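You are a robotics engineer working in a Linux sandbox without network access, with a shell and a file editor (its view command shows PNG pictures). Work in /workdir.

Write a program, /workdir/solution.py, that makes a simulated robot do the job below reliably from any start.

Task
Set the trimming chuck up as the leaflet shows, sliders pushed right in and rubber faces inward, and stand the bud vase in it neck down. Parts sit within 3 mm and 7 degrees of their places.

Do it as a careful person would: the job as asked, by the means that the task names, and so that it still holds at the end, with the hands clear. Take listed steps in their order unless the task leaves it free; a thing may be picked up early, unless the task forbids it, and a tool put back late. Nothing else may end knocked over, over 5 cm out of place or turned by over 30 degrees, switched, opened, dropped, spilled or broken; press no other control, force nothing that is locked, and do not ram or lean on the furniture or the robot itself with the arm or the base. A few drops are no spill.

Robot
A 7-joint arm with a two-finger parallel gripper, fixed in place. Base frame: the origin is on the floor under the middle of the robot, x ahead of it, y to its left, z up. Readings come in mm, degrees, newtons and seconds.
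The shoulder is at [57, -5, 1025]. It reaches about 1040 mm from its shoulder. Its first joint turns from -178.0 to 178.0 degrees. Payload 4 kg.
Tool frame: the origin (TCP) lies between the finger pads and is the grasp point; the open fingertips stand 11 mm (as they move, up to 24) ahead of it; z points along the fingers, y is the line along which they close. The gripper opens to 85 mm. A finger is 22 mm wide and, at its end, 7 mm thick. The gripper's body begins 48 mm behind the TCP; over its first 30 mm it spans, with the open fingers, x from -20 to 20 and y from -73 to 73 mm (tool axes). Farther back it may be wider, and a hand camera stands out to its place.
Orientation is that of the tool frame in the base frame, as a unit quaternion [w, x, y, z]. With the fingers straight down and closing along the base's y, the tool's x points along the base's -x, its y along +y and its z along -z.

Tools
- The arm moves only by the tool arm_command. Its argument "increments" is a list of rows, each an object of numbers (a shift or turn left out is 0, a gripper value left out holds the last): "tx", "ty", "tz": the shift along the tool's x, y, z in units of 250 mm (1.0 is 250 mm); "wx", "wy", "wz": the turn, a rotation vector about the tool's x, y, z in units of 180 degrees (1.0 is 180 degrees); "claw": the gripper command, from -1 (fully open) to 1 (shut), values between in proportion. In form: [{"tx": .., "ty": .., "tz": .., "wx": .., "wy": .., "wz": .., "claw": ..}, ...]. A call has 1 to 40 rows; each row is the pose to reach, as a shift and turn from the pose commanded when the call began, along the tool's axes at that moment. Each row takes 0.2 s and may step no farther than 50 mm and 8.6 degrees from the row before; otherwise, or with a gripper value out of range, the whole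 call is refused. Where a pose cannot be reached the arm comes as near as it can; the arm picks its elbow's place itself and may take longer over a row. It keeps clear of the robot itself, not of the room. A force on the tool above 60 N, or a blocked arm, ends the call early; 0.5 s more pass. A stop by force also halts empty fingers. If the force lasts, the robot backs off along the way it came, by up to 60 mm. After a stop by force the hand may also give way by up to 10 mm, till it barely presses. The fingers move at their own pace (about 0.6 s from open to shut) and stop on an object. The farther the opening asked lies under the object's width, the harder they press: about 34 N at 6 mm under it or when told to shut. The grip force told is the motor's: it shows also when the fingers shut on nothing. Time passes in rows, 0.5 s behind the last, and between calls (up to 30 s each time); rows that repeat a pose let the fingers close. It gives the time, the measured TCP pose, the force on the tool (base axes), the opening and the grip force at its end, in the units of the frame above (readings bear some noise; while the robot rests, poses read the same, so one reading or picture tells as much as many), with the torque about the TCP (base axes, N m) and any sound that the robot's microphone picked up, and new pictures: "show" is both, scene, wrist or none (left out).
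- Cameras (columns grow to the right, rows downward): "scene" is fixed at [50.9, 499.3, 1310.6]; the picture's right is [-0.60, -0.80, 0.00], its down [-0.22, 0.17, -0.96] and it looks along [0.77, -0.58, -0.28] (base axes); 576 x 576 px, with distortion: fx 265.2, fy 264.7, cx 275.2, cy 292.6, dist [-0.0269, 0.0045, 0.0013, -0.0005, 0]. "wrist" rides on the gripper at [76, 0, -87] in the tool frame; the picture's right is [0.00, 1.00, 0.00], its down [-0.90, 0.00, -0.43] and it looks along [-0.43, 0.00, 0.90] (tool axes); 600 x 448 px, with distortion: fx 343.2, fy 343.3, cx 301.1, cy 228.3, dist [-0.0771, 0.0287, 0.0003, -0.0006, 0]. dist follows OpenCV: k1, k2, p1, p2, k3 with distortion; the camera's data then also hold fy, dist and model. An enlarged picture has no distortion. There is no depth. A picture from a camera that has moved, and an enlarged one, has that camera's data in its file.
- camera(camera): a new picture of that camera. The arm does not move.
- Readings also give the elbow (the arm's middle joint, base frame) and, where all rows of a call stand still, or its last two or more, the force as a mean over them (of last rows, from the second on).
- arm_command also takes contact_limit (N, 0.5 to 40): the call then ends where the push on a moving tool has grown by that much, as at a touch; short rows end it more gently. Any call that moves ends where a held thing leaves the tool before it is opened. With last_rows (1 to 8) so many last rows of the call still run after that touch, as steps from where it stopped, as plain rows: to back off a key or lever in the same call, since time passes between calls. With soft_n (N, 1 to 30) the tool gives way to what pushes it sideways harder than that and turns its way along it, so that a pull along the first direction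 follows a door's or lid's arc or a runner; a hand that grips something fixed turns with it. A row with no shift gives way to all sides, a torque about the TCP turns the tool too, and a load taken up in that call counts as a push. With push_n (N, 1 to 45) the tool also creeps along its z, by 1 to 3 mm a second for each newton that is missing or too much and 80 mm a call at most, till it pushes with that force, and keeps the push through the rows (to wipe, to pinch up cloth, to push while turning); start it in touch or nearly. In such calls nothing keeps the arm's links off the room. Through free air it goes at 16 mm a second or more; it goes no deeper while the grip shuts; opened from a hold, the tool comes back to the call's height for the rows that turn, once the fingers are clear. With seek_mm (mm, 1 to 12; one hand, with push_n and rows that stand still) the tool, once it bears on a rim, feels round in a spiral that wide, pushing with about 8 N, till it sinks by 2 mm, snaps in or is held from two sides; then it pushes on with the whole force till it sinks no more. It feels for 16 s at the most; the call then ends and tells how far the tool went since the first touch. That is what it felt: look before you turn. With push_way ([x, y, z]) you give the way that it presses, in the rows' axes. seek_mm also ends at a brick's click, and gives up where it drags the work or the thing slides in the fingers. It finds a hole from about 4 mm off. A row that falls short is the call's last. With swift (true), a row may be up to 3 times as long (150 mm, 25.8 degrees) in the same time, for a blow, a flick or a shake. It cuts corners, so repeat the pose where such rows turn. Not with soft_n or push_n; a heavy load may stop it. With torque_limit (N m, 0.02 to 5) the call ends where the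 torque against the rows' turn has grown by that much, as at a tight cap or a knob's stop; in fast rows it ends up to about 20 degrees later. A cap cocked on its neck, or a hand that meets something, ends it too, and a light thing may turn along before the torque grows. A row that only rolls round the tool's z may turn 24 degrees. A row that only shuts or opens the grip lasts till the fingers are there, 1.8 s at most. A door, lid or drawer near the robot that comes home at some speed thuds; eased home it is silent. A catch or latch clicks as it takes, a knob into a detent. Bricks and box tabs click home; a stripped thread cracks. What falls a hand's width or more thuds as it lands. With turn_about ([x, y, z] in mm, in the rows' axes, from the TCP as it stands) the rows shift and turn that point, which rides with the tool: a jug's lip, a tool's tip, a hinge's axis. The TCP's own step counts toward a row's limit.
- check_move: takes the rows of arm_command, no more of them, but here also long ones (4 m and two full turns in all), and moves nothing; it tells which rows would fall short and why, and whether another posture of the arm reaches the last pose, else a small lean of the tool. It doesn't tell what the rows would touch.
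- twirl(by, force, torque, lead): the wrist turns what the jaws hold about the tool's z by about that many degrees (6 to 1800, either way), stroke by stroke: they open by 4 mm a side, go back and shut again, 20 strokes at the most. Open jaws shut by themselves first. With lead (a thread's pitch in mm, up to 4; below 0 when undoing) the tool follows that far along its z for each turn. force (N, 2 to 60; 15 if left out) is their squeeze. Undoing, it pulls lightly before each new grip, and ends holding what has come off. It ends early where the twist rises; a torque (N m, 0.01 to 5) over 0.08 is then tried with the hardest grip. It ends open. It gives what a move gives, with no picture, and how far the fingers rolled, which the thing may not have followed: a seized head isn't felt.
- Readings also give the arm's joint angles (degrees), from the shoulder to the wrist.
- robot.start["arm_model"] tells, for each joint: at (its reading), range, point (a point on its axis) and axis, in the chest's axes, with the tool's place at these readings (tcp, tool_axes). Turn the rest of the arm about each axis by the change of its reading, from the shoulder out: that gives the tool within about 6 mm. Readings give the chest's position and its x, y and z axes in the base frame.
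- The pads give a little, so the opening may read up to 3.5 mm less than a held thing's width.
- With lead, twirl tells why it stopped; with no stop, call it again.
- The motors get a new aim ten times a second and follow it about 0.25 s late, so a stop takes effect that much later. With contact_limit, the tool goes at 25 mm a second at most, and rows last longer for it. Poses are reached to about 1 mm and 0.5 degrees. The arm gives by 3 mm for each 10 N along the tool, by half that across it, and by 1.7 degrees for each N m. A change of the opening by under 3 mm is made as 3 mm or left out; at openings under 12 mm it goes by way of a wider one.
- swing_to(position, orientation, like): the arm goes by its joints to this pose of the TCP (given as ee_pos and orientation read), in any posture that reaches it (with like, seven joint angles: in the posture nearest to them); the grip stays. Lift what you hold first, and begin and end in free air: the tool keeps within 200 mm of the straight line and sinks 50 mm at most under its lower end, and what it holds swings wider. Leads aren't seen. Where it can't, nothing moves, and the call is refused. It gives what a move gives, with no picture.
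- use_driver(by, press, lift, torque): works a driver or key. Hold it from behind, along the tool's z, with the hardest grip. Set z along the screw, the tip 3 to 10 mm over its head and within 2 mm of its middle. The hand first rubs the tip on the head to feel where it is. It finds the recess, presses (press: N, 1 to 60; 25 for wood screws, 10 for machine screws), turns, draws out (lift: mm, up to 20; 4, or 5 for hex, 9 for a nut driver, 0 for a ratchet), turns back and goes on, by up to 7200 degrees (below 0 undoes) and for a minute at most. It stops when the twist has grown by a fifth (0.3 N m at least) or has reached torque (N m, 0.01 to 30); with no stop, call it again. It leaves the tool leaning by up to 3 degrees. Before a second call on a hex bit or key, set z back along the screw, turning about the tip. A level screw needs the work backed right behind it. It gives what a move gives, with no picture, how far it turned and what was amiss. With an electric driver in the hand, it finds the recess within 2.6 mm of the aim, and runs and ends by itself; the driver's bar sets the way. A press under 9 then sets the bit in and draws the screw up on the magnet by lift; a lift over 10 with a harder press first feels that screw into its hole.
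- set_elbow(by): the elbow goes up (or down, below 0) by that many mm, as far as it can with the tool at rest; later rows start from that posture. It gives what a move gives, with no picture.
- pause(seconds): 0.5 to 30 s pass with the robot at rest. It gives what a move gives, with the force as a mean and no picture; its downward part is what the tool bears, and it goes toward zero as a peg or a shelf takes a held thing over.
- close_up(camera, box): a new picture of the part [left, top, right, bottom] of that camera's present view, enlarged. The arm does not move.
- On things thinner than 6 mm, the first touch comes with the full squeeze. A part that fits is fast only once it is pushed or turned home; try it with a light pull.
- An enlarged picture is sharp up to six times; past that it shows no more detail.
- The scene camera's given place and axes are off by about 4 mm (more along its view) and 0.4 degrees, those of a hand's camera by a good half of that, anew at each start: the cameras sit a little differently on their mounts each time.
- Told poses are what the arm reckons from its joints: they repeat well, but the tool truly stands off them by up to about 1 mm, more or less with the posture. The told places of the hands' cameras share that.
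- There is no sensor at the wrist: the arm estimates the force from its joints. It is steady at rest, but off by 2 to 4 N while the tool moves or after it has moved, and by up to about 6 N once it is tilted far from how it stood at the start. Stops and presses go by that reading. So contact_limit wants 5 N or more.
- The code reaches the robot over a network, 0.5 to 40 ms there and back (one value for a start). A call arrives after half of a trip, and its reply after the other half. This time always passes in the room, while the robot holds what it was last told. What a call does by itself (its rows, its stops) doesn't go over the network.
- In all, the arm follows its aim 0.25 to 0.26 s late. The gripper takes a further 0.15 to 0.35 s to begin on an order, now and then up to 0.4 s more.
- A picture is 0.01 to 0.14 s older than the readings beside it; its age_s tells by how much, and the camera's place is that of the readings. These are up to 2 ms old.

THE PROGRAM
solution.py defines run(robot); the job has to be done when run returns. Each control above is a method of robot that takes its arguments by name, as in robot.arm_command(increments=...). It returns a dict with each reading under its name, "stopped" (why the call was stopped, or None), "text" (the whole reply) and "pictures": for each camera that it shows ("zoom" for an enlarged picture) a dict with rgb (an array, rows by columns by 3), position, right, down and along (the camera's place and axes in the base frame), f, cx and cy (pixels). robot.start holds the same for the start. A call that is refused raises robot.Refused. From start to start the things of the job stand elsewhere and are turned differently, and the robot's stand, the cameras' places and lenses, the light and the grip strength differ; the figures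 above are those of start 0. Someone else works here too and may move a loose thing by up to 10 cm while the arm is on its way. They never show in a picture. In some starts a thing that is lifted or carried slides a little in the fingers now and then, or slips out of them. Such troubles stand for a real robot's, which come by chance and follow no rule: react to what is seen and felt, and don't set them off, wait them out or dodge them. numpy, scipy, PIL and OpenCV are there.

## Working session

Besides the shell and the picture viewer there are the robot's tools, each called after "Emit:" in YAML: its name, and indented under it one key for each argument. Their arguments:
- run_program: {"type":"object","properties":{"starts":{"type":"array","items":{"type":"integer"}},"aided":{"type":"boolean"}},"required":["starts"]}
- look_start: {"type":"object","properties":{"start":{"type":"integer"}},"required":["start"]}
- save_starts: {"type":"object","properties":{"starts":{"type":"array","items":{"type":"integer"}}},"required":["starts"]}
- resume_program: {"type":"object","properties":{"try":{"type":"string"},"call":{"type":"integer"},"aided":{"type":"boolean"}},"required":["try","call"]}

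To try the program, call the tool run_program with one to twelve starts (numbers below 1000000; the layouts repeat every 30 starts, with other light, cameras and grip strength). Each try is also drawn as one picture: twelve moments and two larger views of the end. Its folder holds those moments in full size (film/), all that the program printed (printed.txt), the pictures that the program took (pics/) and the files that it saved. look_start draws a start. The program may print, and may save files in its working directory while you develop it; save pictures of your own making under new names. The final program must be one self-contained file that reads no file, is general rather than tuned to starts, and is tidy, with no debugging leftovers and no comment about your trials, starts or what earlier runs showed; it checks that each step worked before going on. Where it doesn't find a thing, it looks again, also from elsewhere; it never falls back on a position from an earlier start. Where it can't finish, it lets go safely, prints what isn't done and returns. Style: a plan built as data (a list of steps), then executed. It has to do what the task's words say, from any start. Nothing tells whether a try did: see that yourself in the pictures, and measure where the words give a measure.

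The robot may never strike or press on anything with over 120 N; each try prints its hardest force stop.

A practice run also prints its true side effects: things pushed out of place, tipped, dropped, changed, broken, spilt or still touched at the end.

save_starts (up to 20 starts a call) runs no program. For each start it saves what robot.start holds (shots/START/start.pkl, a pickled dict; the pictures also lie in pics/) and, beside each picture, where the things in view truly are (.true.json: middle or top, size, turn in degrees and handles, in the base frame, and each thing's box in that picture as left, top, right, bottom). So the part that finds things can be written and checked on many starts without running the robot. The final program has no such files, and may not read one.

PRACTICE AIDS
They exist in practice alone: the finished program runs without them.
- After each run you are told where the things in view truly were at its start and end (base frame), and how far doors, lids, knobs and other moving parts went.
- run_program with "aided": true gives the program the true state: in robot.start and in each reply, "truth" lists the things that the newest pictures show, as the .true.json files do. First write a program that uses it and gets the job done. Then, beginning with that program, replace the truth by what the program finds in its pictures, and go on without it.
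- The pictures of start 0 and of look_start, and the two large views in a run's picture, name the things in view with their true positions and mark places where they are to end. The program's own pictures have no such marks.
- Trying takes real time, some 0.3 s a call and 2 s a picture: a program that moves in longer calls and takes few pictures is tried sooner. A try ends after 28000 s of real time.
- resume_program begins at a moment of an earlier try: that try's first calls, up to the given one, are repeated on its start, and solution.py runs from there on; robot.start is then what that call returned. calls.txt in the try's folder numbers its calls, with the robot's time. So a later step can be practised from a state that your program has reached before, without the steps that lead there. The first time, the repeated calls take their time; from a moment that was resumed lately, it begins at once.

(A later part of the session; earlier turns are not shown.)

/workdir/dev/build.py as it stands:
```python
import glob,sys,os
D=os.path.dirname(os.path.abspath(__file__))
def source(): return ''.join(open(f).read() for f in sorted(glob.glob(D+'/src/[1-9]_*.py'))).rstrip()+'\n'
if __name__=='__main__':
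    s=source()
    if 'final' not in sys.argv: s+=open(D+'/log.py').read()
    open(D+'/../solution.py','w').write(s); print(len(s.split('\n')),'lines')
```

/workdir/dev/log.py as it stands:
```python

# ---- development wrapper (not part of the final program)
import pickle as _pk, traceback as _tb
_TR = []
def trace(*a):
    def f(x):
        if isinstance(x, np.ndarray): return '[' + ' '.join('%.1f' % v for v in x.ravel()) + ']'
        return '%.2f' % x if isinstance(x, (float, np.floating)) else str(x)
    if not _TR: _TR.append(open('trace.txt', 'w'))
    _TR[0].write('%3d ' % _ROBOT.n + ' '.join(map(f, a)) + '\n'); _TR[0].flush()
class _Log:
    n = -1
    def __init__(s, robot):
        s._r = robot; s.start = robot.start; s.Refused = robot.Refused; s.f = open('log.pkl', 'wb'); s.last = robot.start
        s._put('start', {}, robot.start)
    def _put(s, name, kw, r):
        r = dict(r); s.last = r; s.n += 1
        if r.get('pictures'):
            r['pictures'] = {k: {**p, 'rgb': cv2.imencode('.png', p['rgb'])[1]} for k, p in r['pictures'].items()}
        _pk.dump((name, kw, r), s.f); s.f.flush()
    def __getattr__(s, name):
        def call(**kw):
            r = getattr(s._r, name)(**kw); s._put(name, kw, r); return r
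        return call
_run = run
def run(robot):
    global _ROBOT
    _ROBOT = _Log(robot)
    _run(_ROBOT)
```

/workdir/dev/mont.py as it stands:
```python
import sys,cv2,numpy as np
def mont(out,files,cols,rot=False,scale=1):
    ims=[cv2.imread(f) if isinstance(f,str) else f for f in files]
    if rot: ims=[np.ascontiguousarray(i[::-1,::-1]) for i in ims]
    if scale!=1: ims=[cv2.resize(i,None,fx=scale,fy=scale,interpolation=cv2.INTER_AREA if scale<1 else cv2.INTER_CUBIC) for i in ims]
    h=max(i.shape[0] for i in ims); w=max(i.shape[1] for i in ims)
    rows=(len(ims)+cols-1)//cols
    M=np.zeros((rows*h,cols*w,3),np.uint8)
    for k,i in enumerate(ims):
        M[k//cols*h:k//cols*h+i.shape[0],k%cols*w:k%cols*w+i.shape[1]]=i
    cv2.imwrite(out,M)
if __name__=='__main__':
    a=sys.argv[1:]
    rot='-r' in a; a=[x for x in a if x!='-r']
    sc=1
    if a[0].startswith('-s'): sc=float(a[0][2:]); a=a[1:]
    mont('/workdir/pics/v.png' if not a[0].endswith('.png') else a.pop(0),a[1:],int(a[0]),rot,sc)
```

```bash
cd /workdir; cat dev/src/5_reach.py dev/src/6_planner.py dev/src/7_arm.py
```

```text
# ---------------------------------------------------------------------------------------- reach

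SHOULDER = np.array([60.0, 0.0, 1025.0])
UPPER_ARM, FOREARM, HAND_LENGTH, STRETCH = 420.8, 314.3, 309.5, 718.0
DOWN = turn(x=180)


def wrist_of(pose):
    """The wrist's place, seen from the shoulder."""
    return pose[:3, 3] - HAND_LENGTH * pose[:3, 2] - SHOULDER


def lean_and_yaw(pose):
    """Splits a hand pose into a lean off the vertical and a yaw that is within the last joint's range."""
    fingers = pose[:3, 2]
    axis = np.array([fingers[1], -fingers[0], 0.0])
    lean = axis / max(norm(axis), 1e-9) * np.degrees(np.arctan2(norm(axis), -fingers[2]))
    bearing = heading(wrist_of(pose))
    return lean, bearing + wrap(heading((spin(-lean) @ pose)[:3, 0]) - bearing)


def strain(pose):
    """How awkward a hand pose is for the arm with its elbow up; infinite where it cannot be taken."""
    wrist, fingers = wrist_of(pose), pose[:3, 2]
    span, level = norm(wrist), norm(wrist[:2])
    if span > STRETCH or level < 230 or fingers[2] > 0.05:
        return np.inf
    outward = np.r_[wrist[:2] / level, 0]
    slope = np.arctan2(wrist[2], level) - np.arccos((span ** 2 + FOREARM ** 2 - UPPER_ARM ** 2) / (2 * span * FOREARM))
    forearm = np.cos(slope) * outward + (0, 0, np.sin(slope))
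    under = np.sin(slope) * outward - (0, 0, np.cos(slope))
    bend = np.degrees(np.arccos(np.clip(forearm @ fingers, -1, 1)))
    roll = abs(lean_and_yaw(pose)[1] - heading(wrist))
    if not 14 < bend < 110 or fingers @ under < 0.05 or roll > 176:
        return np.inf
    return max(0, span - 700) / 25 + max(0, 28 - bend) / 12 + max(0, roll - 90) / 70


def within_reach(pose):
    """The pose, drawn level towards the shoulder as far as the arm's length demands."""
    wrist = wrist_of(pose)
    level = np.sqrt(max((STRETCH + 3) ** 2 - wrist[2] ** 2, 1.0))
    return shift(*wrist[:2] * min(0.0, level / norm(wrist[:2]) - 1)) @ pose


def between(a, b, step=40.0, angle_step=7.5):
    """The rows that lead from pose a straight to pose b."""
    (lean_a, yaw_a), (lean_b, yaw_b) = lean_and_yaw(a), lean_and_yaw(b)
    way, lean, yaw = b[:3, 3] - a[:3, 3], lean_b - lean_a, yaw_b - yaw_a
    count = int(np.ceil(max(1, norm(way) / step, (norm(lean) + abs(yaw)) / angle_step)))
    return [shift(*a[:3, 3] + u * way) @ spin(lean_a + u * lean) @ turn(z=yaw_a + u * yaw) @ DOWN
            for u in np.arange(1, count + 1) / count]


def looking_at(point, distance, yaw, lean):
    """A hand pose whose camera sees the point ahead of the fingers; yaw and lean count from the arm's plane."""
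    camera, sight = np.array([76.0, 0, -87]), np.array([-0.24, 0, 0.97])
    rotation = turn(z=heading(point - SHOULDER)) @ turn(y=-lean) @ turn(z=yaw) @ DOWN
    return shift(*point - apply(rotation, camera + distance * sight)) @ rotation


# ------------------------------------------------------------------------------------- planning

PICK_HOVER, PLACE_HOVER, VASE_HOVER = 55.0, 34.0, 100.0
OPENING = 15.0                                  # how much wider than a part the fingers open


def skin(boxes, spacing):
    """Points all over the faces of some boxes."""
    points = []
    for corners in boxes:
        low, high = corners.min(0), corners.max(0)
        grid = np.array(list(product(*(np.linspace(a, b, int((b - a) / spacing) + 2) for a, b in zip(low, high)))))
        points.append(grid[(np.isclose(grid, low) | np.isclose(grid, high)).any(1)])
    return np.vstack(points)


@lru_cache(maxsize=None)
def hand_skin(*gaps):
    """Points on the fingers, at each of these openings, and on the rest of the hand."""
    return skin([b for gap in gaps for b in finger_boxes(gap)], 9), skin(palm_boxes(max(gaps)), 18)


@dataclass(eq=False)
class Grasp:
    pose: np.ndarray        # of the TCP, in the part's frame
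    width: int
    cost: float


@lru_cache(maxsize=None)
def grasps_of(shape):
    grasps = []
    for rank, (direction, width, point, bites) in enumerate(shape.holds):
        boxes = finger_boxes(width + 1) + palm_boxes(width)
        for side, pitch, (shallow, bite) in product((0, 180), range(-180, 180, 15), enumerate(bites)):
            pose = shift(*point) @ turn(z=direction + side) @ DOWN @ turn(y=pitch) @ shift(z=bite - fingertip(width))
            part = apply(inv(pose), np.vstack([shape.points, shape.corners]))
            if not any(((part > b.min(0)) & (part < b.max(0))).all(1).any() for b in boxes):
                grasps.append(Grasp(pose, width, 1.2 * rank + 0.35 * shallow))
    return grasps


class Space:
    """The heights of all that stands on the table, widened by a small, a middling and a large margin."""

    def __init__(self, ground, things):
        heights = ground.copy()
        for thing in things:
            for corners, _ in thing.shape.pieces:
                corners, area = apply(thing.pose, corners), np.zeros(ground.shape, np.uint8)
                fill(area, cells(corners), 1)
                heights[area > 0] = np.maximum(heights[area > 0], corners[:, 2].max())
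        self.tight, self.fair, self.roomy = (cv2.dilate(heights, disc(cells_wide)) for cells_wide in (1, 3, 6))

    @staticmethod
    def headroom(heights, points):
        column, row = np.clip(cells(points).round().astype(int), 0, np.subtract(GRID_SIZE, 1)).T
        return (points[:, 2] - heights[row, column]).min()

    def site_cost(self, hand, width, hover):
        """How hard it is to come straight down to this hand pose, and to work the fingers there."""
        if hand[2, 2] > 0.05 or abs(hand[2, 1]) > 0.35:
            return np.inf
        cost = max(strain(hand), strain(shift(z=hover) @ hand))
        if cost == np.inf:
            return cost
        fingers, palm = (apply(hand, points) for points in hand_skin(width, width + OPENING))
        if self.headroom(self.tight, fingers) < 2.4 or self.headroom(self.fair, palm) < 5:
            return np.inf
        return (cost + np.degrees(np.arccos(min(1.0, -hand[2, 2]))) / 40
                + 0.8 * (self.headroom(self.fair, fingers) < 2.4) + 0.3 * (self.headroom(self.roomy, fingers) < 2.4)
                + 1.0 * (self.headroom(self.roomy, palm) < 15))

    def sites(self, thing, grasps, hover):
        """For each grasp its cost at this thing, and the best of the thing's like poses to use."""
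        poses = [thing.pose @ like for like in thing.shape.likes]
        costs = np.array([[self.site_cost(pose @ g.pose, g.width, hover) for g in grasps] for pose in poses])
        return costs.min(0), [poses[k] for k in costs.argmin(0)]

    def route(self, start, goal, gap, load):
        """Rows from start to goal that rise as far as needed; load holds points of a carried part."""
        points = np.vstack([*hand_skin(round(gap)), load])
        for level in np.arange(min(start[2, 3], goal[2, 3]), 1200, 12):
            over_start, over_goal = (shift(z=max(0.0, level - pose[2, 3])) @ pose for pose in (start, goal))
            across = [within_reach(pose) for pose in [over_start] + between(over_start, over_goal, 12, 3)]
            if all(self.headroom(self.roomy, apply(pose, points)) > 14 for pose in across):
                rows = []
                for a, b in ((start, over_start), (over_start, over_goal), (over_goal, goal)):
                    if max(apart(a, b)) > 0.5:
                        rows += [within_reach(pose) for pose in between(a, b, 36) + [b]]
                return rows or [goal]
        raise Trouble('there is no clear way for the hand')

    def parking(self, shape, bare, level, near):
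        """Poses in which a part may be set down on a free patch of the table."""
        room = cv2.distanceTransform((bare & (self.tight < level + 1)).astype(np.uint8), cv2.DIST_L2, 5) * CELL
        places = GRID_CORNER + CELL * np.stack(np.meshgrid(*map(np.arange, GRID_SIZE)), -1)
        merit = (np.minimum(room, shape.radius + 55) - 0.5 * np.maximum(0, abs(norm(places - SHOULDER[:2], axis=2) - 510) - 90)
                 - 0.02 * norm(places - near[:2], axis=2) - 1000 * (room < shape.radius + 6))
        spot = shift(*cell_place(*np.unravel_index(merit.argmax(), merit.shape)), level)
        return [Thing(shape, spot @ yaw @ rest) for rest in shape.rests for yaw in yaws(12)]


@dataclass(eq=False)
class Move:
    thing: Thing            # what to take, in that one of its like poses that the grasp refers to
    grasp: Grasp
    park: Thing             # where to set it down for a better grip; None if it can go straight to its goal


# ------------------------------------------------------------------------------------------ arm

class Arm:
    """The robot's controls in terms of poses. aim is the commanded pose, pose the measured one."""

    def __init__(self, robot):
        self.robot = robot
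        self.note(robot.start)
        self.aim = self.pose
        self.camera = Camera(inv(self.pose) @ picture_pose(robot.start['pictures']['wrist']))

    def note(self, reply):
        w, x, y, z = reply['orientation']
        self.pose = frame(Rotation.from_quat([x, y, z, w]).as_matrix(), reply['ee_pos'])
        self.gap = reply['finger_gap']
        return reply

    def send(self, poses, **options):
        steps = [inv(self.aim) @ pose for pose in poses]
        rows = [dict(zip(('tx', 'ty', 'tz', 'wx', 'wy', 'wz'), np.r_[s[:3, 3] / 250, rotvec(s) / 180].tolist()))
                for s in steps]
        reply = self.note(self.robot.arm_command(increments=rows, **options))
        stop = reply['stopped'] or ('a pose is out of reach' if 'out of reach' in reply['text'] else None)
        if stop and 'as much as was asked' not in stop:
            self.aim = self.pose
            raise Trouble(stop)
        return stop

    def follow(self, poses):
        """Runs through the poses in free air."""
        for first in range(0, len(poses), 40):
            part = poses[first:first + 40]
            self.send(part)
            slip, twisted = self.pose[:3, 3] - part[-1][:3, 3], rotvec(inv(part[-1]) @ self.pose)
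            self.aim = shift(*slip * (1 if norm(slip) > 2 else 0.25)) @ part[-1] @ spin(twisted * (1 if norm(twisted) > 1.5 else 0.1))

    def go(self, pose):
        self.follow(between(self.aim, pose) + [pose])

    def feel(self, way, force):
        """Shifts the hand till it meets that much force; tells whether it did."""
        start, way = self.aim, np.asarray(way, float)
        count = int(norm(way) / 40) + 1
        touched = self.send([shift(*way * (k + 1) / count) @ start for k in range(count)], contact_limit=force)
        share = np.clip((self.pose[:3, 3] - start[:3, 3]) @ way / (way @ way), 0, 1) if touched else 1
        self.aim = shift(*way * share) @ start
        return bool(touched)

    def swing(self, pose, posture):
        x, y, z, w = Rotation.from_matrix(pose[:3, :3]).as_quat().tolist()
        self.note(self.robot.swing_to(position=pose[:3, 3].tolist(), orientation=[w, x, y, z], like=posture))
        self.aim = pose

    def grip(self, gap):
        self.note(self.robot.arm_command(increments=[{'claw': float(np.clip(1 - gap / 42.5, -1, 1))}]))

    def picture(self):
        return View(self.robot.camera(camera='wrist')['pictures']['wrist'], self.pose, self.gap, self.camera)

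    def close_up(self, points):
        """An enlarged picture of the part of the view that holds these points."""
        lens = self.robot.start['pictures']['wrist']
        size = np.array(lens['rgb'].shape[1::-1], float)
        seen = apply(inv(self.pose @ self.camera.mount @ self.camera.offset), points)
        pixels = seen[:, :2] / np.maximum(seen[:, 2:], 1.0) * lens['f'] + (lens['cx'], lens['cy'])
        low, high = np.clip([pixels.min(0), pixels.max(0)], 0, size)
        half = size / 2 * np.clip(((high - low + 12) / size).max(), 1 / 6, 0.98)
        middle = np.clip((low + high) / 2, half, size - half)
        reply = self.robot.close_up(camera='wrist', box=np.r_[middle - half, middle + half].round().astype(int).tolist())
        return View(reply['pictures']['zoom'], self.pose, self.gap, self.camera)
```

```bash
cd /workdir; cat dev/src/8_job.py
```

```text
# ------------------------------------------------------------------------------------------ job

SURVEY = [(-14, 470, 20), (-14, 540, 35), (12, 540, 35), (12, 470, 20), (38, 470, 20), (38, 540, 35)]
WIDER_SURVEY = [(62, 540, 35), (62, 470, 20), (25, 600, 42), (0, 600, 42), (0, 420, 8), (-38, 470, 20), (-38, 540, 35)]
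SURVEY_HEIGHT = 1120.0                          # the surveys list bearing, distance and pitch of the hand
PLATE_VIEWS = [(0, 35), (90, 0), (0, -15), (-90, 0)]                # yaw and lean of the hand
NUDGES = [(0, 0), (0, 0), (0, 0.9), (0, -0.9), (1.4, 0), (-1.4, 0), (0, 1.8), (0, -1.8)]
PARTS = {SLIDER: 3, ROD: 3, JAW: 3, VASE: 1}


class Job:
    """What is known of the bench, and the actions on it."""

    def __init__(self, robot):
        self.arm = Arm(robot)
        self.plate = self.block = self.ground = self.bare = None
        self.loose = []         # parts that lie about
        self.fitted = {}        # (shape, slot): pose on the plate, in the plate's frame
        self.held = None        # the part in the fingers, with its pose in the tool frame
        self.width = 0

    # what is where

    @property
    def level(self):
        return self.plate.pose[2, 3]

    def assembly(self):
        return [Thing(shape, self.plate.pose @ pose) for (shape, _), pose in self.fitted.items()]

    def things(self, without=None):
        known = [self.plate] + [self.block] * (self.block is not None) + self.assembly() + self.loose
        return [t for t in known if without is None or t.shape is not without.shape or norm(t.middle - without.middle) > 1]

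    def space(self, without=None):
        return Space(self.ground, self.things(without))

    def carried(self):
        return Thing(self.held.shape, self.arm.pose @ self.held.pose)

    def in_place(self, shape, slot):
        if (shape, slot) not in self.fitted:
            return False
        pose, goal = self.fitted[shape, slot], seat(shape, slot)
        return (norm(apply(pose, shape.middle) - apply(goal, shape.middle)) < (2.2 if shape is SLIDER else 4.5)
                and min(apart(pose @ like, goal)[1] for like in shape.likes) < 10)

    def slots(self):
        """The slots, the farthest first."""
        return sorted(range(3), key=lambda k: -norm((self.plate.pose @ seat(SLIDER, k))[:2, 3] - SHOULDER[:2]))

    # moving

    def travel(self, goal):
        if self.ground is None:
            return self.arm.follow([within_reach(pose) for pose in between(self.arm.aim, goal) + [goal]])
        load = np.zeros((0, 3))
        if self.held:
            load = apply(self.held.pose, np.vstack([self.held.shape.corners, self.held.shape.points[::4]]))
        self.arm.follow(self.space().route(self.arm.aim, goal, self.arm.gap, load))
        self.check_hold()

    def rise(self, height):
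        self.arm.follow([within_reach(pose) for pose in between(self.arm.aim, shift(z=height) @ self.arm.aim, 30)])

    def check_hold(self):
        if self.held and self.arm.gap < self.width - 4:
            raise Trouble(f'the {self.held.shape.name} is no longer in the fingers')

    # looking

    def sweep(self, stations):
        views = []
        for bearing, distance, pitch in stations:
            self.travel(turn(z=bearing) @ shift(distance, 0, SURVEY_HEIGHT) @ DOWN @ turn(y=pitch))
            views.append(self.arm.picture())
        return views

    def plate_views(self):
        views, middle = [], apply(self.plate.pose, (0, 0, 25))
        for yaw, lean in PLATE_VIEWS:
            poses = (looking_at(middle, 350, yaw, tried) for tried in sorted(range(-20, 60, 5), key=lambda a: abs(a - lean)))
            pose = next((p for p in poses if self.space().site_cost(p, 70, 0) < np.inf), None)
            if pose is not None:
                self.travel(pose)
                views.append(self.arm.close_up(apply(self.plate.pose, np.vstack([PLATE.corners, box(-60, 60, -60, 60, 0, 115)]))))
        return views

    def map_obstacles(self, views):
        self.bare, top = table_top(views, self.plate)
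        leaflets = leaflet_heights(views, self.level, top)
        self.ground = np.float32(self.level) + np.where(leaflets > 0, leaflets, other_heights(views, self.level, top, self.things()))
        return top & (leaflets == 0)

    def survey(self):
        """Finds the plate, what is on it, the loose parts and the obstacles."""
        first = self.plate is None
        self.arm.grip(85)
        views = self.sweep(SURVEY)
        if first:
            self.arm.camera.balance(views)
        levels = range(660, 821, 10) if first else [self.level]
        plate = find_plate(views, levels)
        if plate is None:
            views += self.sweep(WIDER_SURVEY)
            plate = find_plate(views, levels)
        if plate is None:
            raise Trouble('the chuck plate is not in sight')
        self.plate = plate if first else Thing(PLATE, min((plate.pose @ like for like in PLATE.likes), key=lambda p: apart(p, self.plate.pose)[1]))
        self.map_obstacles(views)
        close = self.plate_views()
        self.plate = calibrate(views + close, self.plate) if first else refine(close, self.plate, (4, 2, 1), self.assembly())
        self.inspect(close + facing(views, self.plate.middle))
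        if not self.gather(views):
            views += self.sweep(WIDER_SURVEY)
            self.gather(views)
        self.map_obstacles(views)

    def gather(self, views):
        """Finds the loose parts; tells whether all that are needed were found."""
        self.loose, self.block = [], None
        region = self.map_obstacles(views)
        missing = {shape: count - sum(key[0] is shape for key in self.fitted) for shape, count in PARTS.items()}
        self.block = next(iter(find_loose(views, BLOCK, 1, self.plate, region, self.things())), None)
        if self.block:
            rods = [Thing(ROD, self.block.pose @ hole) for hole in BLOCK_HOLES]
            self.loose = [rod for rod in rods if support(views, ROD, rod.pose, [self.block]) > 0.45]
        for shape in (SLIDER, JAW, VASE, ROD):
            missing[shape] -= sum(thing.shape is shape for thing in self.loose)
            found = find_loose(views, shape, missing[shape], self.plate, region, self.things())
            self.loose += found
            missing[shape] -= len(found)
        return max(missing.values()) <= 0

    def measure(self, views, shape, pose, others):
        """Fits a part that should stand at a pose on the plate; gives a score and where it does stand."""
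        spread = {SLIDER: (3, 0.5, 0.3, 0.2, 0.3, 1), ROD: (1, 1, 1, 0.7, 0.7, 1), JAW: (2, 2, 1, 1.5, 3, 3),
                  VASE: (3, 3, 1, 2, 2, 0.01)}[shape]
        thing = Thing(shape, self.plate.pose @ pose)
        thing = refine(views, thing, (3, 1.5, 1), others, spread, thing.pose)
        score = support(views, shape, thing.pose, others)
        if shape is not ROD:
            score = (score + 2 * overlap(views, thing, [view.cover([o for o in others if o.shape is not PLATE]) > 0 for view in views])) / 3
        return score, inv(self.plate.pose) @ thing.pose

    def inspect(self, views):
        """Finds out, from the top down, which parts are on the plate."""
        self.fitted = {}
        for shape, slot in [(VASE, 0)] + list(product((JAW, ROD, SLIDER), range(3))):
            others, pose = [self.plate] + self.assembly(), seat(shape, slot)
            if shape is SLIDER:
                pose = max((pose @ shift(x) for x in range(0, 56, 3)), key=lambda p: overlap(views, Thing(shape, self.plate.pose @ p)))
            score, pose = self.measure(views, shape, pose, others)
            trace('inspect', shape.name, slot, score, (inv(seat(shape, slot)) @ pose)[:3, 3])
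            if score > 0.55:
                self.fitted[shape, slot] = pose
            elif (JAW, slot) in self.fitted and shape in (ROD, SLIDER):
                self.fitted[shape, slot] = seat(shape, slot)

    def look_again(self, thing):
        """A close look at a part before it is taken; gives it as it lies now."""
        shape, others = thing.shape, [o for o in self.things(thing) if norm(o.middle - thing.middle) < 150]
        in_block = shape is ROD and self.block is not None and thing.upright and norm(thing.middle - self.block.middle) < 60
        around = apply(self.block.pose, BLOCK.corners) if in_block else thing.middle + box(*(-1, 1) * 3) * (shape.radius * 0.6 + 8)
        views = [self.arm.close_up(np.vstack([around, apply(thing.pose, shape.corners)]))]
        if in_block:
            block = refine(views, self.block, (5, 3, 1.5, 1), [o for o in self.loose if o.shape is ROD])
            thing = Thing(ROD, block.pose @ inv(self.block.pose) @ thing.pose)
            thing = refine(views, thing, (1, 0.7), [block], (0.3, 0.3, 0.01, 0.01, 0.01, 0.5))
            score = (support(views, ROD, thing.pose, [block]) + overlap(views, block)) / 2
        else:
            spread = (5, 5, 3 if shape is VASE else 0.3, 0.05, 0.05, 10)
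            thing = refine(views, thing, (4, 2, 1, 0.7), others, spread)
            score = support(views, shape, thing.pose, others)
            if shape is not ROD:
                score = (score + 2 * overlap(views, thing, [views[0].cover([o for o in others if o.shape is shape]) > 0])) / 3
        trace('look', shape.name, score, thing.middle, heading(thing.pose[:, 0]))
        if score < 0.6:
            raise Trouble(f'the {shape.name} is not where it was seen')
        return thing

    def look_at_hold(self):
        """Finds how the part sits in the fingers now."""
        shape, tool, start = self.held.shape, self.arm.pose, self.carried()
        views = [self.arm.close_up(np.vstack([apply(shift(z=down) @ start.pose, shape.corners) for down in (3, -8)]))]

        def score(thing):
            edges = support(views, shape, thing.pose)
            return edges if shape is ROD else (edges + overlap(views, thing)) / 2

        steady = refine(views, start, (2, 1, 0.7), (), (1.5, 0.4, 0.4, 0.3, 0.5, 0.3), tool)
        pivot = frame(tool[:3, :3], tool[:3, 3] + 12 * tool[:3, 2])
        slid = [Thing(shape, shift(z=-down) @ pivot @ turn(y=tilt) @ inv(pivot) @ start.pose)
                for down, tilt in product((0, 4, 8), (0, -9, 9))]
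        slid = max((refine(views, guess, (3, 1.5, 0.7), (), (6, 0.4, 6, 0.3, 10, 0.3), tool) for guess in slid), key=score)
        best = steady if score(steady) > score(slid) - 0.04 else slid
        for t in (steady, slid):
            d = inv(tool) @ t.pose @ inv(self.held.pose)
            trace('hold', shape.name, t is best, score(t), (t.middle - start.middle) @ tool[:3, :3], rotvec(d))
        if score(best) < 0.5:
            raise Trouble(f'the {shape.name} does not sit well in the fingers')
        self.held = Thing(shape, inv(tool) @ best.pose)

    def look_at_plate(self):
        """Measures the plate from where the hand is; gives the picture."""
        others = self.assembly() + ([self.carried()] if self.held else [])
        views = [self.arm.close_up(apply(self.plate.pose, np.vstack([PLATE.corners, box(-60, 60, -60, 60, 0, 115)])))]
        plate = refine(views, self.plate, (4, 2, 1), others, (5, 5, 0.3, 0.01, 0.01, 3))
        score = support(views, PLATE, plate.pose, others)
        trace('plate', score, plate.middle - self.plate.middle, rotvec(inv(self.plate.pose) @ plate.pose)[2])
        if score < 0.5:
            raise Trouble('the plate is not where it was seen')
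        self.plate = plate
        return views

    # choosing

    def choose(self, goal):
        """The best way to bring one of the loose parts to the goal, if need be by way of the table."""
        shape, space = goal.shape, self.space()
        grasps, parts = grasps_of(shape), [thing for thing in self.loose if thing.shape is shape]
        if not parts:
            raise Trouble(f'no loose {shape.name} is in sight')
        own = np.array([grasp.cost for grasp in grasps])
        picks = [self.space(part).sites(part, grasps, PICK_HOVER) for part in parts]
        taking = np.array([costs for costs, _ in picks]) + own
        direct = onward = self.placing_costs(goal, grasps)
        parks, parking = [], np.zeros((0, len(grasps)))
        if (taking + direct).min() > 6:
            parks = space.parking(shape, self.bare, self.level, self.plate.middle)
            sites = np.array([space.sites(park, grasps, PICK_HOVER)[0] for park in parks])
            for _ in range(3):
                parking = sites + (sites + own + onward).min(1, keepdims=True) + 2
                onward = np.minimum(direct, parking.min(0))
        part, grasp = np.unravel_index((taking + onward).argmin(), taking.shape)
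        if (taking + onward).min() == np.inf:
            raise Trouble(f'no {shape.name} can be reached')
        park = parks[parking[:, grasp].argmin()] if onward[grasp] < direct[grasp] else None
        trace('choose', shape.name, parts[part].middle, 'cost', taking[part, grasp], onward[grasp], 'width', grasps[grasp].width,
              'lean', np.degrees(np.arccos(np.clip(-grasps[grasp].pose[2, 2], -1, 1))), 'park', park and park.middle)
        return Move(Thing(shape, picks[part][1][grasp]), grasps[grasp], park)

    def placing_costs(self, goal, grasps):
        space = self.space()
        costs = space.sites(goal, grasps, VASE_HOVER if goal.shape is VASE else PLACE_HOVER)[0]
        if goal.shape is SLIDER:
            home = Thing(SLIDER, goal.pose @ shift(SLOT_HOME - SLOT_MOUTH))
            costs = np.maximum(costs, space.sites(home, grasps, PLACE_HOVER)[0])
        return costs

    def hand_for(self, goals, hover):
        """Of the goals for the held part, and their like poses, the one that suits the hand best."""
        space, grip = self.space(), inv(self.held.pose)
        poses = [goal.pose @ like for goal in goals for like in goal.shape.likes]
        costs = [space.site_cost(pose @ grip, self.width, hover) + 0.002 * apart(pose @ grip, self.arm.aim)[1] for pose in poses]
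        if min(costs) == np.inf:
            raise Trouble(f'the {self.held.shape.name} cannot be set down with this grip')
        return poses[np.argmin(costs)]

    # handling

    def take(self, move):
        """Grips a part, after a close look at it."""
        arm, grasp = self.arm, move.grasp
        arm.grip(grasp.width + OPENING)
        self.travel(shift(z=PICK_HOVER) @ move.thing.pose @ grasp.pose)
        thing = self.look_again(move.thing)
        hand = thing.pose @ grasp.pose
        arm.go(shift(z=PICK_HOVER - 10) @ hand)
        for _ in range(2):
            if arm.aim[2, 3] > hand[2, 3] + 1:
                arm.feel((0, 0, hand[2, 3] - arm.aim[2, 3]), 7)
        if arm.aim[2, 3] > hand[2, 3] + 1:
            raise Trouble(f'the fingers met something on their way to the {thing.shape.name}')
        arm.grip(0)
        trace('gripped', arm.gap, arm.pose[:3, 3] - hand[:3, 3])
        if abs(arm.gap - grasp.width) > 3.5:
            raise Trouble(f'the fingers missed the {thing.shape.name}')
        self.loose = [other for other in self.loose if other in self.things(move.thing)]
        slip = (hand[:3, 3] - arm.pose[:3, 3]) @ hand[:3, :3] * (1, 0, 1)
        self.held, self.width = Thing(thing.shape, shift(*slip) @ inv(grasp.pose)), grasp.width

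    def lower(self, pose):
        """Lowers the held part to a pose, till it bears; tells whether it got there."""
        hand = pose @ inv(self.held.pose)
        self.arm.go(shift(z=self.arm.aim[2, 3] - hand[2, 3] - 4) @ hand)
        trace('over', self.arm.pose[:2, 3] - hand[:2, 3])
        touched = self.arm.feel((0, 0, hand[2, 3] - 5 - self.arm.aim[2, 3]), 7)
        self.check_hold()
        trace('lowered', touched, self.arm.pose[:3, 3] - hand[:3, 3])
        return touched and self.arm.pose[2, 3] < hand[2, 3] + 3.5

    def let_go(self, height):
        self.arm.grip(self.width + OPENING)
        self.held = None
        self.rise(height)

    def set_aside(self, parks):
        """Sets the held part down on the table."""
        pose = self.hand_for(parks, PICK_HOVER)
        self.travel(shift(z=PLACE_HOVER) @ pose @ inv(self.held.pose))
        self.look_at_hold()
        if not self.lower(pose):
            raise Trouble(f'the {self.held.shape.name} does not bear on the table')
        self.loose.append(Thing(self.held.shape, pose))
        self.let_go(PICK_HOVER)

    def fetch(self, shape, place):
        """Takes a part so that it can go to a place on the plate."""
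        for _ in range(4):
            move = self.choose(Thing(shape, self.plate.pose @ place))
            self.take(move)
            self.rise(PICK_HOVER)
            self.check_hold()
            if move.park is None:
                return
            self.set_aside([move.park])
        raise Trouble(f'no good grip on the {shape.name} was found')

    def insert(self, place):
        """Lowers the held part to a place on the plate, looking anew whenever it sticks."""
        shape = self.held.shape
        hover = VASE_HOVER if shape is VASE else PLACE_HOVER
        for nudge in NUDGES:
            for _ in range(3):
                like = inv(self.plate.pose @ place) @ self.hand_for([Thing(shape, self.plate.pose @ place)], hover)
                above = shift(z=hover) @ self.plate.pose @ place @ like @ inv(self.held.pose)
                if max(apart(above, self.arm.aim)) > 12:
                    self.travel(above)
                else:
                    self.arm.go(above)
                self.look_at_plate()
                self.look_at_hold()
                if max(apart(self.carried().pose, shift(z=hover) @ self.plate.pose @ place @ like)) < 4:
                    break
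            if self.lower(self.plate.pose @ place @ shift(*nudge) @ like):
                return
            self.rise(above[2, 3] - self.arm.aim[2, 3])
        raise Trouble(f'the {shape.name} does not go into its place')

    def push_home(self, slot):
        """Pushes the held slider along its slot till it meets the hub."""
        along = self.plate.pose @ seat(SLIDER, slot)
        for sideways, up in ((0, 1.0), (0.7, 0.5), (-1.4, 0.5), (0.7, -1.5)):
            self.arm.go(shift(*along[:3, :3] @ (0, sideways, up)) @ self.arm.aim)
            left = apply(inv(along), self.carried().middle)[0]
            self.arm.feel(along[:3, 0] * -(left + 3), 10)
            self.check_hold()
            left = apply(inv(along), self.carried().middle)[0]
            trace('pushed', left)
            self.arm.go(shift(*along[:3, 0] * (apply(inv(along), self.arm.pose[:3, 3]) - apply(inv(along), self.arm.aim[:3, 3]) + 3 * (left > 1.5))[0] * 0.8) @ self.arm.aim)
            if left < 1.5:
                return
        raise Trouble('the slider sticks in its slot')

    def confirm(self, shape, slot):
        views = self.look_at_plate()
        score, pose = self.measure(views, shape, seat(shape, slot), [self.plate] + self.assembly())
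        self.fitted[shape, slot] = pose
        trace('confirm', shape.name, slot, score, (inv(seat(shape, slot)) @ pose)[:3, 3], rotvec(inv(seat(shape, slot)) @ pose))
        if score < 0.5 or not self.in_place(shape, slot):
            raise Trouble(f'the {shape.name} is not seen in its place')

    def seat_over(self, shape, slot):
        """A part's place, set off by as much as the slider under it is."""
        off = self.fitted[SLIDER, slot][:3, 3] - seat(SLIDER, slot)[:3, 3]
        return shift(*off[:2]) @ seat(shape, slot)

    # the steps

    def fit_slider(self, slot):
        mouth = seat(SLIDER, slot) @ shift(SLOT_MOUTH - SLOT_HOME)
        self.fetch(SLIDER, mouth)
        self.insert(mouth)
        self.push_home(slot)
        self.let_go(PICK_HOVER)
        self.confirm(SLIDER, slot)

    def fit_on_slider(self, shape, slot):
        place = self.seat_over(shape, slot)
        self.fetch(shape, place)
        self.insert(place)
        self.let_go(PICK_HOVER)
        self.confirm(shape, slot)

    def stand_vase(self):
        self.fetch(VASE, seat(VASE, 0))
        self.insert(seat(VASE, 0))
        self.let_go(PICK_HOVER)
        self.confirm(VASE, 0)

    def recover(self):
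        """Frees the hand after a trouble."""
        if self.held and self.arm.gap > self.width - 4:
            self.rise(PICK_HOVER)
            self.set_aside(self.space().parking(self.held.shape, self.bare, self.level, self.arm.pose[:3, 3]))
        else:
            self.held = None
            if self.arm.gap > 3:
                self.arm.grip(min(85, self.arm.gap + 8))
            self.rise(PICK_HOVER)


def run(robot):
    job = Job(robot)
    job.arm.swing(shift(480, 0, SURVEY_HEIGHT) @ DOWN, [0, 20, 0, 70, 0, 90, 0])
    job.survey()
    order = job.slots()
    troubles = 0
    for shape, slot in list(product((SLIDER, ROD, JAW), order)) + [(VASE, 0)]:
        while not job.in_place(shape, slot):
            try:
                trace('STEP', shape.name, slot)
                job.fit_slider(slot) if shape is SLIDER else job.stand_vase() if shape is VASE else job.fit_on_slider(shape, slot)
            except Trouble as trouble:
                print('TROUBLE', shape.name, slot, trouble)
                trace('TROUBLE', trouble)
                troubles += 1
                if troubles > 2:
                    return
                job.recover()
                job.survey()
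    job.inspect(job.plate_views())
    print('in place', sum(job.in_place(*key) for key in job.fitted))
```

```bash
cd /workdir; cat dev/t.py dev/t4.py; head -c 2500 truth.txt; ls runs pics
```

```text
import sys,os,pickle,glob,time
sys.path.insert(0,os.path.dirname(os.path.abspath(__file__)))
import build
open('/workdir/dev/sol.py','w').write(build.source())
from sol import *
import sol
from mont import mont
np.set_printoptions(suppress=True,linewidth=200,precision=2,legacy='1.25')
def readlog(d):
    L=[]
    with open(d+'/log.pkl','rb') as f:
        while True:
            try: n,kw,r=pickle.load(f)
            except (EOFError,pickle.UnpicklingError): break
            for p in (r.get('pictures') or {}).values(): p['rgb']=cv2.imdecode(p['rgb'],1)
            L.append((n,kw,r))
    return L
def tool(r):
    w,x,y,z=r['orientation']; return frame(Rotation.from_quat([x,y,z,w]).as_matrix(),r['ee_pos'])
NAMES={'chuck plate':PLATE,'chuck slider':SLIDER,'square rod':ROD,'chuck jaw':JAW,'rod block':BLOCK,'upturned bud vase':VASE}
def true_things(T):
    out=[]
    for o in T:
        s=NAMES.get(o['name'])
        if s: out.append(Thing(s,shift(*o['centre'][:2],o['foot_top_z'][0])@turn(z=o['yaw']+(30 if s is PLATE else 0))))
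    return out
def load(d):
    L=readlog(d); r=L[0][2]; cam=Camera(inv(tool(r))@picture_pose(r['pictures']['wrist'])); V=[]; truth={}; last=r
    for i,(n,kw,r) in enumerate(L):
        if 'ee_pos' in r: last=r
        for o in r.get('truth') or []: truth[(o['name'],*(np.array(o['centre'])//1))]=o
        if n in('camera','close_up'):
            v=View(r['pictures']['wrist' if n=='camera' else 'zoom'],tool(last),last['finger_gap'],cam); v.call=i; v.zoom=n=='close_up'; v.truth=r.get('truth'); V.append(v)
    T=[]
    for o in truth.values():
        if not any(q['name']==o['name'] and norm(np.subtract(q['centre'],o['centre']))<4 for q in T): T.append(o)
    return V,cam,T
def bgr(v): return np.clip(v.rgb[:,:,::-1],0,255).astype(np.uint8).copy()
def draw(v,things,im=None,col=(255,0,255),sc=1):
    im=cv2.resize(bgr(v),None,fx=sc,fy=sc,interpolation=cv2.INTER_CUBIC) if im is None else im
    for t in things:
        P,_=v.visible(t.shape,t.pose,[o for o in things if o is not t])
        for u in v.project(apply(t.pose,P))[0]:
            u=(u+.5)*sc-.5; cv2.circle(im,(int(round(u[0])),int(round(u[1]))),0 if sc==1 and not v.zoom else 1,col,-1)
    return im
def maskim(v):
    im=np.full(v.rgb.shape,90,np.uint8)
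    for k,c in dict(dark=(0,0,0),green=(0,150,0),pale=(255,255,0),wood=(0,255,255),orange=(0,100,255),blue=(255,0,0)).items(): im[v.masks[k]]=c
    im[~v.open]=im[~v.open]//2+np.array([100,0,100],np.uint8)
    return im
SURV=sorted(glob.glob('/workdir/runs/014_*'))

def _trace(*a):
    def f(x):
        if isinstance(x, np.ndarray): return '[' + ' '.join('%.1f' % v for v in x.ravel()) + ']'
        return '%.2f' % x if isinstance(x, (float, np.floating)) else str(x)
    if sol.VERB: print('   ',*map(f,a))
sol.trace=_trace; sol.VERB=True
class End(Exception): pass
class Replay:
    """Gives back the logged pictures in order, with the readings that went with them."""
    class Refused(Exception): pass
    def __init__(s,d): s.L=readlog(d); s.start=s.L[0][2]; s.i=0; s.last=s.start
    def __getattr__(s,name):
        def call(**kw):
            if s.i+1>=len(s.L): raise End()
            if name in('camera','close_up'):
                while s.L[s.i+1][0] not in('camera','close_up'):
                    s.i+=1
                    if s.i+1>=len(s.L): raise End()
            elif s.L[s.i+1][0] in('camera','close_up'): return s.last
            s.i+=1; r=s.L[s.i][2]
            if 'ee_pos' in r: s.last=r
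            return r
        return call
def offline(d):
    """A Job that has surveyed, from the first ten logged pictures."""
    V,cam,T=load(d); L=readlog(d)
    class R: start=L[0][2]
    job=Job(R); job.arm.camera=cam; job.arm.grip=lambda g:None; n=[0]
    def sweep(st): n[0]+=1; return V[:6] if n[0]==1 else []
    job.sweep=sweep; job.plate_views=lambda:V[6:10]; job.survey(); job.wider=n[0]>1
    return job,V,T
from t import *
sol.VERB=False
for d in SURV[int(sys.argv[1]):int(sys.argv[2])]:
    t0=time.time(); job,V,T=offline(d); TT=true_things(T)
    def err(t):
        o=min((o for o in TT if o.shape is t.shape),key=lambda o:norm(o.middle-t.middle))
        return '%s%.1f/%.0f'%(t.shape.name[0],norm(t.middle-o.middle),min(apart(o.pose@l,t.pose)[1] for l in t.shape.likes))
    print(d[-2:],'z%.1f'%job.level,*map(err,job.things()),job.wider,len(job.fitted),'t%.0f'%(time.time()-t0))
    H=job.space().tight-job.level; im=cv2.applyColorMap(np.clip(H*1.6,0,255).astype(np.uint8),cv2.COLORMAP_TURBO); im[job.bare&(H<1)]=(60,90,60)
    for o in T:
        if o['name'] in NAMES: continue
        a,b,_=np.array(o['size'])/2; P=apply(shift(*o['centre'])@turn(z=o['yaw']),[(x,y,0) for x,y in rectangle(a,b)])
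        cv2.polylines(im,[cells(P).astype(np.int32)],True,(255,255,255))
    cv2.imwrite('/tmp/m%s.png'%d[-2:],im[40:520,60:420])
    out=[]
    for shape,slot in list(product((SLIDER,ROD,JAW),job.slots()))+[(VASE,0)]:
        place=seat(shape,slot)@shift(42*(shape is SLIDER))
        for _ in range(3):
            try: m=job.choose(Thing(shape,job.plate.pose@place))
            except Trouble as e: out.append(str(e)); break
            job.loose=[o for o in job.loose if o in job.things(m.thing)]
            c=job.space().site_cost(m.thing.pose@m.grasp.pose,m.grasp.width,55)+m.grasp.cost
            out.append('%s%d:%.0f/%.1f%s'%(shape.name[0],m.grasp.width,np.degrees(np.arccos(np.clip(-m.grasp.pose[2,2],-1,1))),c,'P'*(m.park is not None)))
            if m.park is None: break
            job.loose.append(m.park)
        job.fitted[shape,slot]=seat(shape,slot)
    print('    ',*out,'t%.0f'%(time.time()-t0))
== 0 [353.3, -257.9, 1038.4] [0.0, 0.0, 1.0, -0.001] [-32.6, 12.0, 11.1, 94.5, -2.3, 73.7, -136.0] [-0.1, -0.3, 1024.7] [  50.9  499.3 1310.6] [ 0.7658 -0.5807 -0.2763]
    chuck jaw [571.0, 279.0, 754.0] [38.0, 22.0, 28.0] 166.0 0 [740.0, 768.0]
    chuck jaw [727.0, 342.0, 754.0] [38.0, 22.0, 28.0] 91.0 0 [740.0, 768.0]
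    chuck jaw [556.0, 94.0, 754.0] [38.0, 22.0, 28.0] -78.0 0 [740.0, 768.0]
    chuck plate [720.0, 105.0, 753.0] [230.0, 230.0, 27.0] -90.0 0 [740.0, 767.0]
    chuck slider [649.0, 336.0, 758.0] [32.0, 30.0, 36.0] 144.0 0 [740.0, 776.0]
    chuck slider [627.0, 279.0, 758.0] [32.0, 30.0, 36.0] -1.0 0 [740.0, 776.0]
    chuck slider [800.0, 269.0, 758.0] [32.0, 30.0, 36.0] 52.0 0 [740.0, 776.0]
    rod block [585.0, -134.0, 752.0] [115.0, 46.0, 24.0] -80.0 0 [740.0, 764.0]
    square rod [578.0, -98.0, 781.0] [10.0, 10.0, 70.0] -80.0 0 [746.0, 816.0]
    square rod [585.0, -134.0, 781.0] [10.0, 10.0, 70.0] -80.0 0 [746.0, 816.0]
    square rod [591.0, -169.0, 781.0] [10.0, 10.0, 70.0] -80.0 0 [746.0, 816.0]
    upturned bud vase [731.0, -120.0, 793.0] [56.0, 56.0, 106.0] -54.0 0 [740.0, 846.0]
== 1 [511.8, 19.2, 1003.1] [0.0, 0.0, 1.0, 0.0] [-32.4, 32.3, -57.0, 86.2, 27.5, 76.4, 153.0] [-0.2, 0.2, 1024.8] [  50.8 -499.4 1310.3] [ 0.6916  0.4369 -0.5752]
    bisque collar [595.0, -140.0, 755.0] [68.0, 68.0, 30.0] -90.0 0 [740.0, 770.0]
    chuck jaw [421.0, 285.0, 754.0] [38.0, 22.0, 28.0] -131.0 0 [740.0, 768.0]
    chuck jaw [547.0, 267.0, 754.0] [38.0, 22.0, 28.0] 105.0 0 [740.0, 768.0]
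    chuck jaw [720.0, 322.0, 754.0] [38.0, 22.0, 28.0] -56.0 0 [740.0, 768.0]
    chuck plate [534.0, 78.0, 753.0] [230.0, 230.0, 27.0] -87.0 0 [740.0, 767.0]
    chuck slider [489.0, 317.0, 758.0] [32.0, 30.0, 36.0] -157.0 0 [740.0, 776.0]
    chuck slider [620.0, 257.0, 758.0] [32.0, 30.0, 36.0] -144.0 0 [740.0, 776.0]
    chuck slider [680.0, 236.0, 758.0] [32.0, 30.0, 36.0] 175.0 0 [740.0, 776.0]
    leaflet [825.0, 55.0, 873.0] [420.0, 193.0, 265.0] -90.0 0 [740.0, 1005.0]
    rod block [476.0, -181.0, 752.0] [115.0, 46.0, 24.0] -118.0 0 [740.0, 764.0]
    square rod [493.0, -149.0, 781.0] [10.0, 10.0, 70.0] -118.0 0 [746.0, 816.0]
    square rod [476.0, -181.0, 781.0] [10.0, 10.0, 70.0] -118.0 0 [746.0, 816.0]
    square rod [459.0, -212.0, 781.0] [10.0, 10.0, 70.0] -118.0 0 [746.0, 816.0]
    torn screen [600.0, -320.0, 760.0] [115.0, 115.0, 40.0] -90.0 0 [740.0, 780.0]
    upturned bud vase [675.0, -153.0, 793.0] [56.0, 56.0, 106.0] 56.0 0 [740pics:
a.png
b.png
leafall.png
m0.png
m1.png
v.png

runs:
003_start7
004_start1
005_start1
006_start1
007_start28
007_start7
007_start8
008_start17
009_start17
012_start17
013_start30
013_start59
014_start31
014_start36
014_start37
014_start45
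014_start46
014_start48
014_start49
014_start50
014_start53
014_start58
014_start60
014_start89
```

View /workdir/start0/pics/000_scene.png

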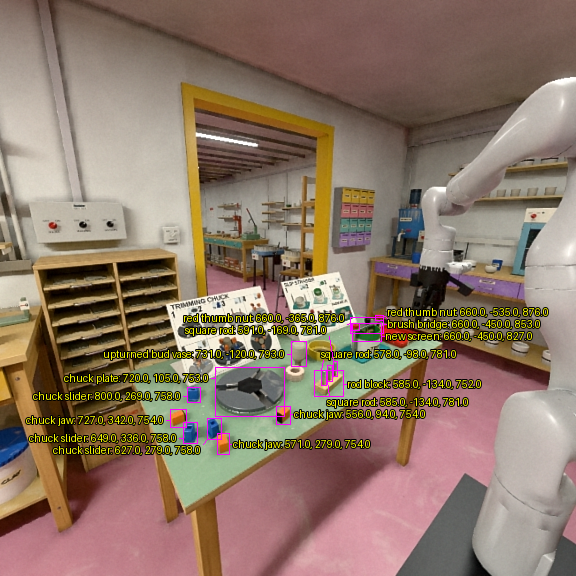

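```bash
cd /workdir; python3 dev/build.py; python3 -c "import solution"; grep -c . truth.txt; grep '^==' truth.txt | cut -c1-60
```

```text
1397 lines
405
== 0 [353.3, -257.9, 1038.4] [0.0, 0.0, 1.0, -0.001] [-32.6,
== 1 [511.8, 19.2, 1003.1] [0.0, 0.0, 1.0, 0.0] [-32.4, 32.3
== 2 [472.6, 199.0, 1030.9] [0.0, -0.001, 1.0, 0.0] [-0.4, 2
== 3 [390.7, 242.5, 997.4] [0.0, -0.001, 1.0, 0.0] [20.7, 18
== 4 [429.3, -125.9, 1076.4] [0.0, 0.0, 1.0, 0.001] [12.4, 1
== 5 [318.7, -331.1, 1003.3] [0.001, -0.001, 1.0, 0.0] [-52.
== 6 [388.9, 267.0, 1073.1] [-0.001, 0.0, 1.0, 0.0] [27.3, 1
== 7 [249.3, 355.6, 1004.0] [0.0, 0.0, 1.0, 0.0] [61.8, 15.3
== 8 [458.1, 26.9, 1027.0] [0.001, 0.0, 1.0, 0.0] [130.4, -4
== 9 [508.7, -191.6, 1037.1] [0.0, 0.0, 1.0, 0.0] [-1.7, 27.
== 10 [442.2, 52.9, 1060.2] [0.002, 0.001, 1.0, -0.001] [-40
== 11 [532.8, -106.2, 1005.6] [0.0, 0.0, 1.0, 0.0] [13.1, 29
== 12 [416.6, 194.0, 1016.8] [-0.001, -0.001, 1.0, 0.0] [-0.
== 13 [457.6, 42.2, 1075.8] [0.001, -0.002, 1.0, 0.0] [-42.7
== 14 [413.2, 103.0, 1088.8] [0.0, -0.001, 1.0, 0.0] [-30.5,
== 15 [421.4, 299.5, 1032.7] [0.0, 0.0, 1.0, 0.0] [36.2, 23.
== 16 [496.0, 88.6, 983.3] [0.001, 0.0, 1.0, 0.0] [-24.3, 32
== 17 [449.8, 97.2, 1071.7] [0.001, -0.001, 1.0, 0.0] [-30.4
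== 18 [314.9, 333.9, 1000.5] [-0.001, -0.001, 1.0, -0.001] [
== 19 [475.1, 263.6, 1013.2] [0.0, -0.001, 1.0, 0.0] [22.6, 
== 20 [539.6, 65.2, 1002.7] [0.0, 0.0, 1.0, 0.0] [-23.1, 35.
== 21 [408.9, -236.7, 996.8] [0.0, -0.001, 1.0, 0.0] [-17.6,
== 22 [263.1, 377.2, 1093.0] [0.0, -0.001, 1.0, 0.0] [63.8, 
== 23 [459.3, -24.4, 1026.6] [0.0, 0.0, 1.0, 0.0] [124.6, -4
== 24 [470.3, -272.4, 1054.7] [0.0, 0.0, 1.0, -0.001] [-15.3
== 25 [447.3, 106.9, 1092.8] [0.0, 0.0, 1.0, 0.0] [-26.7, 21
== 26 [483.0, -248.9, 989.8] [0.001, -0.001, 1.0, 0.0] [-13.
== 27 [457.6, -44.6, 1020.5] [0.0, 0.0, 1.0, 0.0] [47.6, 34.
== 28 [345.9, 274.9, 1014.7] [0.0, 0.001, 1.0, 0.0] [37.7, 1
== 29 [344.6, 352.9, 1029.9] [0.0, 0.0, 1.0, 0.001] [49.1, 2
```

Emit:
run_program:
  starts: [0]
  aided: true

```text
start 0: the program crashed; ended at 232 s after 172 calls; force stops 0; side effects: chuck rod is still touched; picture: runs/015_start0/film.png
truly, at the start (base frame, mm): chuck plate middle [720.0, 105.0, 753.0], turned -90.0 degrees; chuck slider middle [649.0, 336.0, 758.0], turned 144.0 degrees; square rod middle [578.0, -98.0, 781.0], turned -80.0 degrees; chuck jaw middle [571.0, 279.0, 754.0], turned 166.0 degrees; chuck slider middle [627.0, 279.0, 758.0], turned -1.0 degrees; square rod middle [585.0, -134.0, 781.0], turned -80.0 degrees; chuck jaw middle [727.0, 342.0, 754.0], turned 91.0 degrees; chuck slider middle [800.0, 269.0, 758.0], turned 52.0 degrees; square rod middle [591.0, -169.0, 781.0], turned -80.0 degrees; chuck jaw middle [556.0, 94.0, 754.0], turned -78.0 degrees; upturned bud vase middle [731.0, -120.0, 793.0], turned -54.0 degrees; red thumb nut middle [660.0, -365.0, 876.0], turned -90.0 degrees; rod block middle [585.0, -134.0, 752.0], turned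 -80.0 degrees; brush bridge middle [660.0, -450.0, 853.0], turned -90.0 degrees; new screen middle [660.0, -450.0, 827.0], turned -90.0 degrees; red thumb nut middle [660.0, -535.0, 876.0], turned -90.0 degrees
truly, at the end (base frame, mm): chuck plate middle [720.0, 105.0, 753.0], turned -90.0 degrees; chuck slider middle [748.0, 55.0, 770.0], turned 120.0 degrees; square rod middle [578.0, -98.0, 781.0], turned -80.0 degrees; chuck jaw middle [571.0, 279.0, 754.0], turned 166.0 degrees; chuck slider middle [749.0, 153.0, 770.0], turned 60.0 degrees; square rod middle [564.0, -274.0, 775.0], turned 60.0 degrees; chuck jaw middle [727.0, 342.0, 754.0], turned 91.0 degrees; chuck slider middle [664.0, 104.0, 770.0], turned -180.0 degrees; square rod middle [749.0, 153.0, 803.0], turned -30.0 degrees; chuck jaw middle [556.0, 94.0, 754.0], turned -78.0 degrees; upturned bud vase middle [731.0, -120.0, 793.0], turned -54.0 degrees; rod block middle [584.0, -134.0, 752.0], turned -80.0 degrees; torn screen middle [750.0, -270.0, 760.0], turned -90.0 degrees; new screen middle [660.0, -450.0, 827.0], turned -90.0 degrees; brush bridge middle [660.0, -450.0, 853.0], turned -90.0 degrees; strainer stand middle [660.0, -450.0, 811.0], turned -90.0 degrees
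TROUBLE rod 2 the rod does not go into its place
Traceback (most recent call last):
  File "solution.py", line 1357, in run
    job.fit_slider(slot) if shape is SLIDER else job.stand_vase() if shape is VASE else job.fit_on_slider(shape, slot)
                                                                                        ~~~~~~~~~~~~~~~~~^^^^^^^^^^^^^
  File "solution.py", line 1325, in fit_on_slider
    self.insert(place)
    ~~~~~~~~~~~^^^^^^^
  File "solution.py", line 1282, in insert
    raise Trouble(f'the {shape.name} does not go into its place')
<run_path>.Trouble: the rod does not go into its place

During handling of the above exception, another exception occurred:

Traceback (most recent call last):
  File "solution.py", line 1396, in run
    _run(_ROBOT)
    ~~~~^^^^^^^^
  File "solution.py", line 1364, in run
    job.recover()
    ~~~~~~~~~~~^^
  File "solution.py", line 1339, in recover
    self.set_aside(self.space().parking(self.held.shape, self.bare, self.level, self.arm.pose[:3, 3]))
    ~~~~~~~~~~~~~~^^^^^^^^^^^^^^^^^^^^^^^^^^^^^^^^^^^^^^^^^^^^^^^^^^^^^^^^^^^^^^^^^^^^^^^^^^^^^^^^^^^^
  File "solution.py", line 1247, in set_aside
    raise Trouble(f'the {self.held.shape.name} does not bear on the table')
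<run_path>.Trouble: the rod does not bear on the table
```

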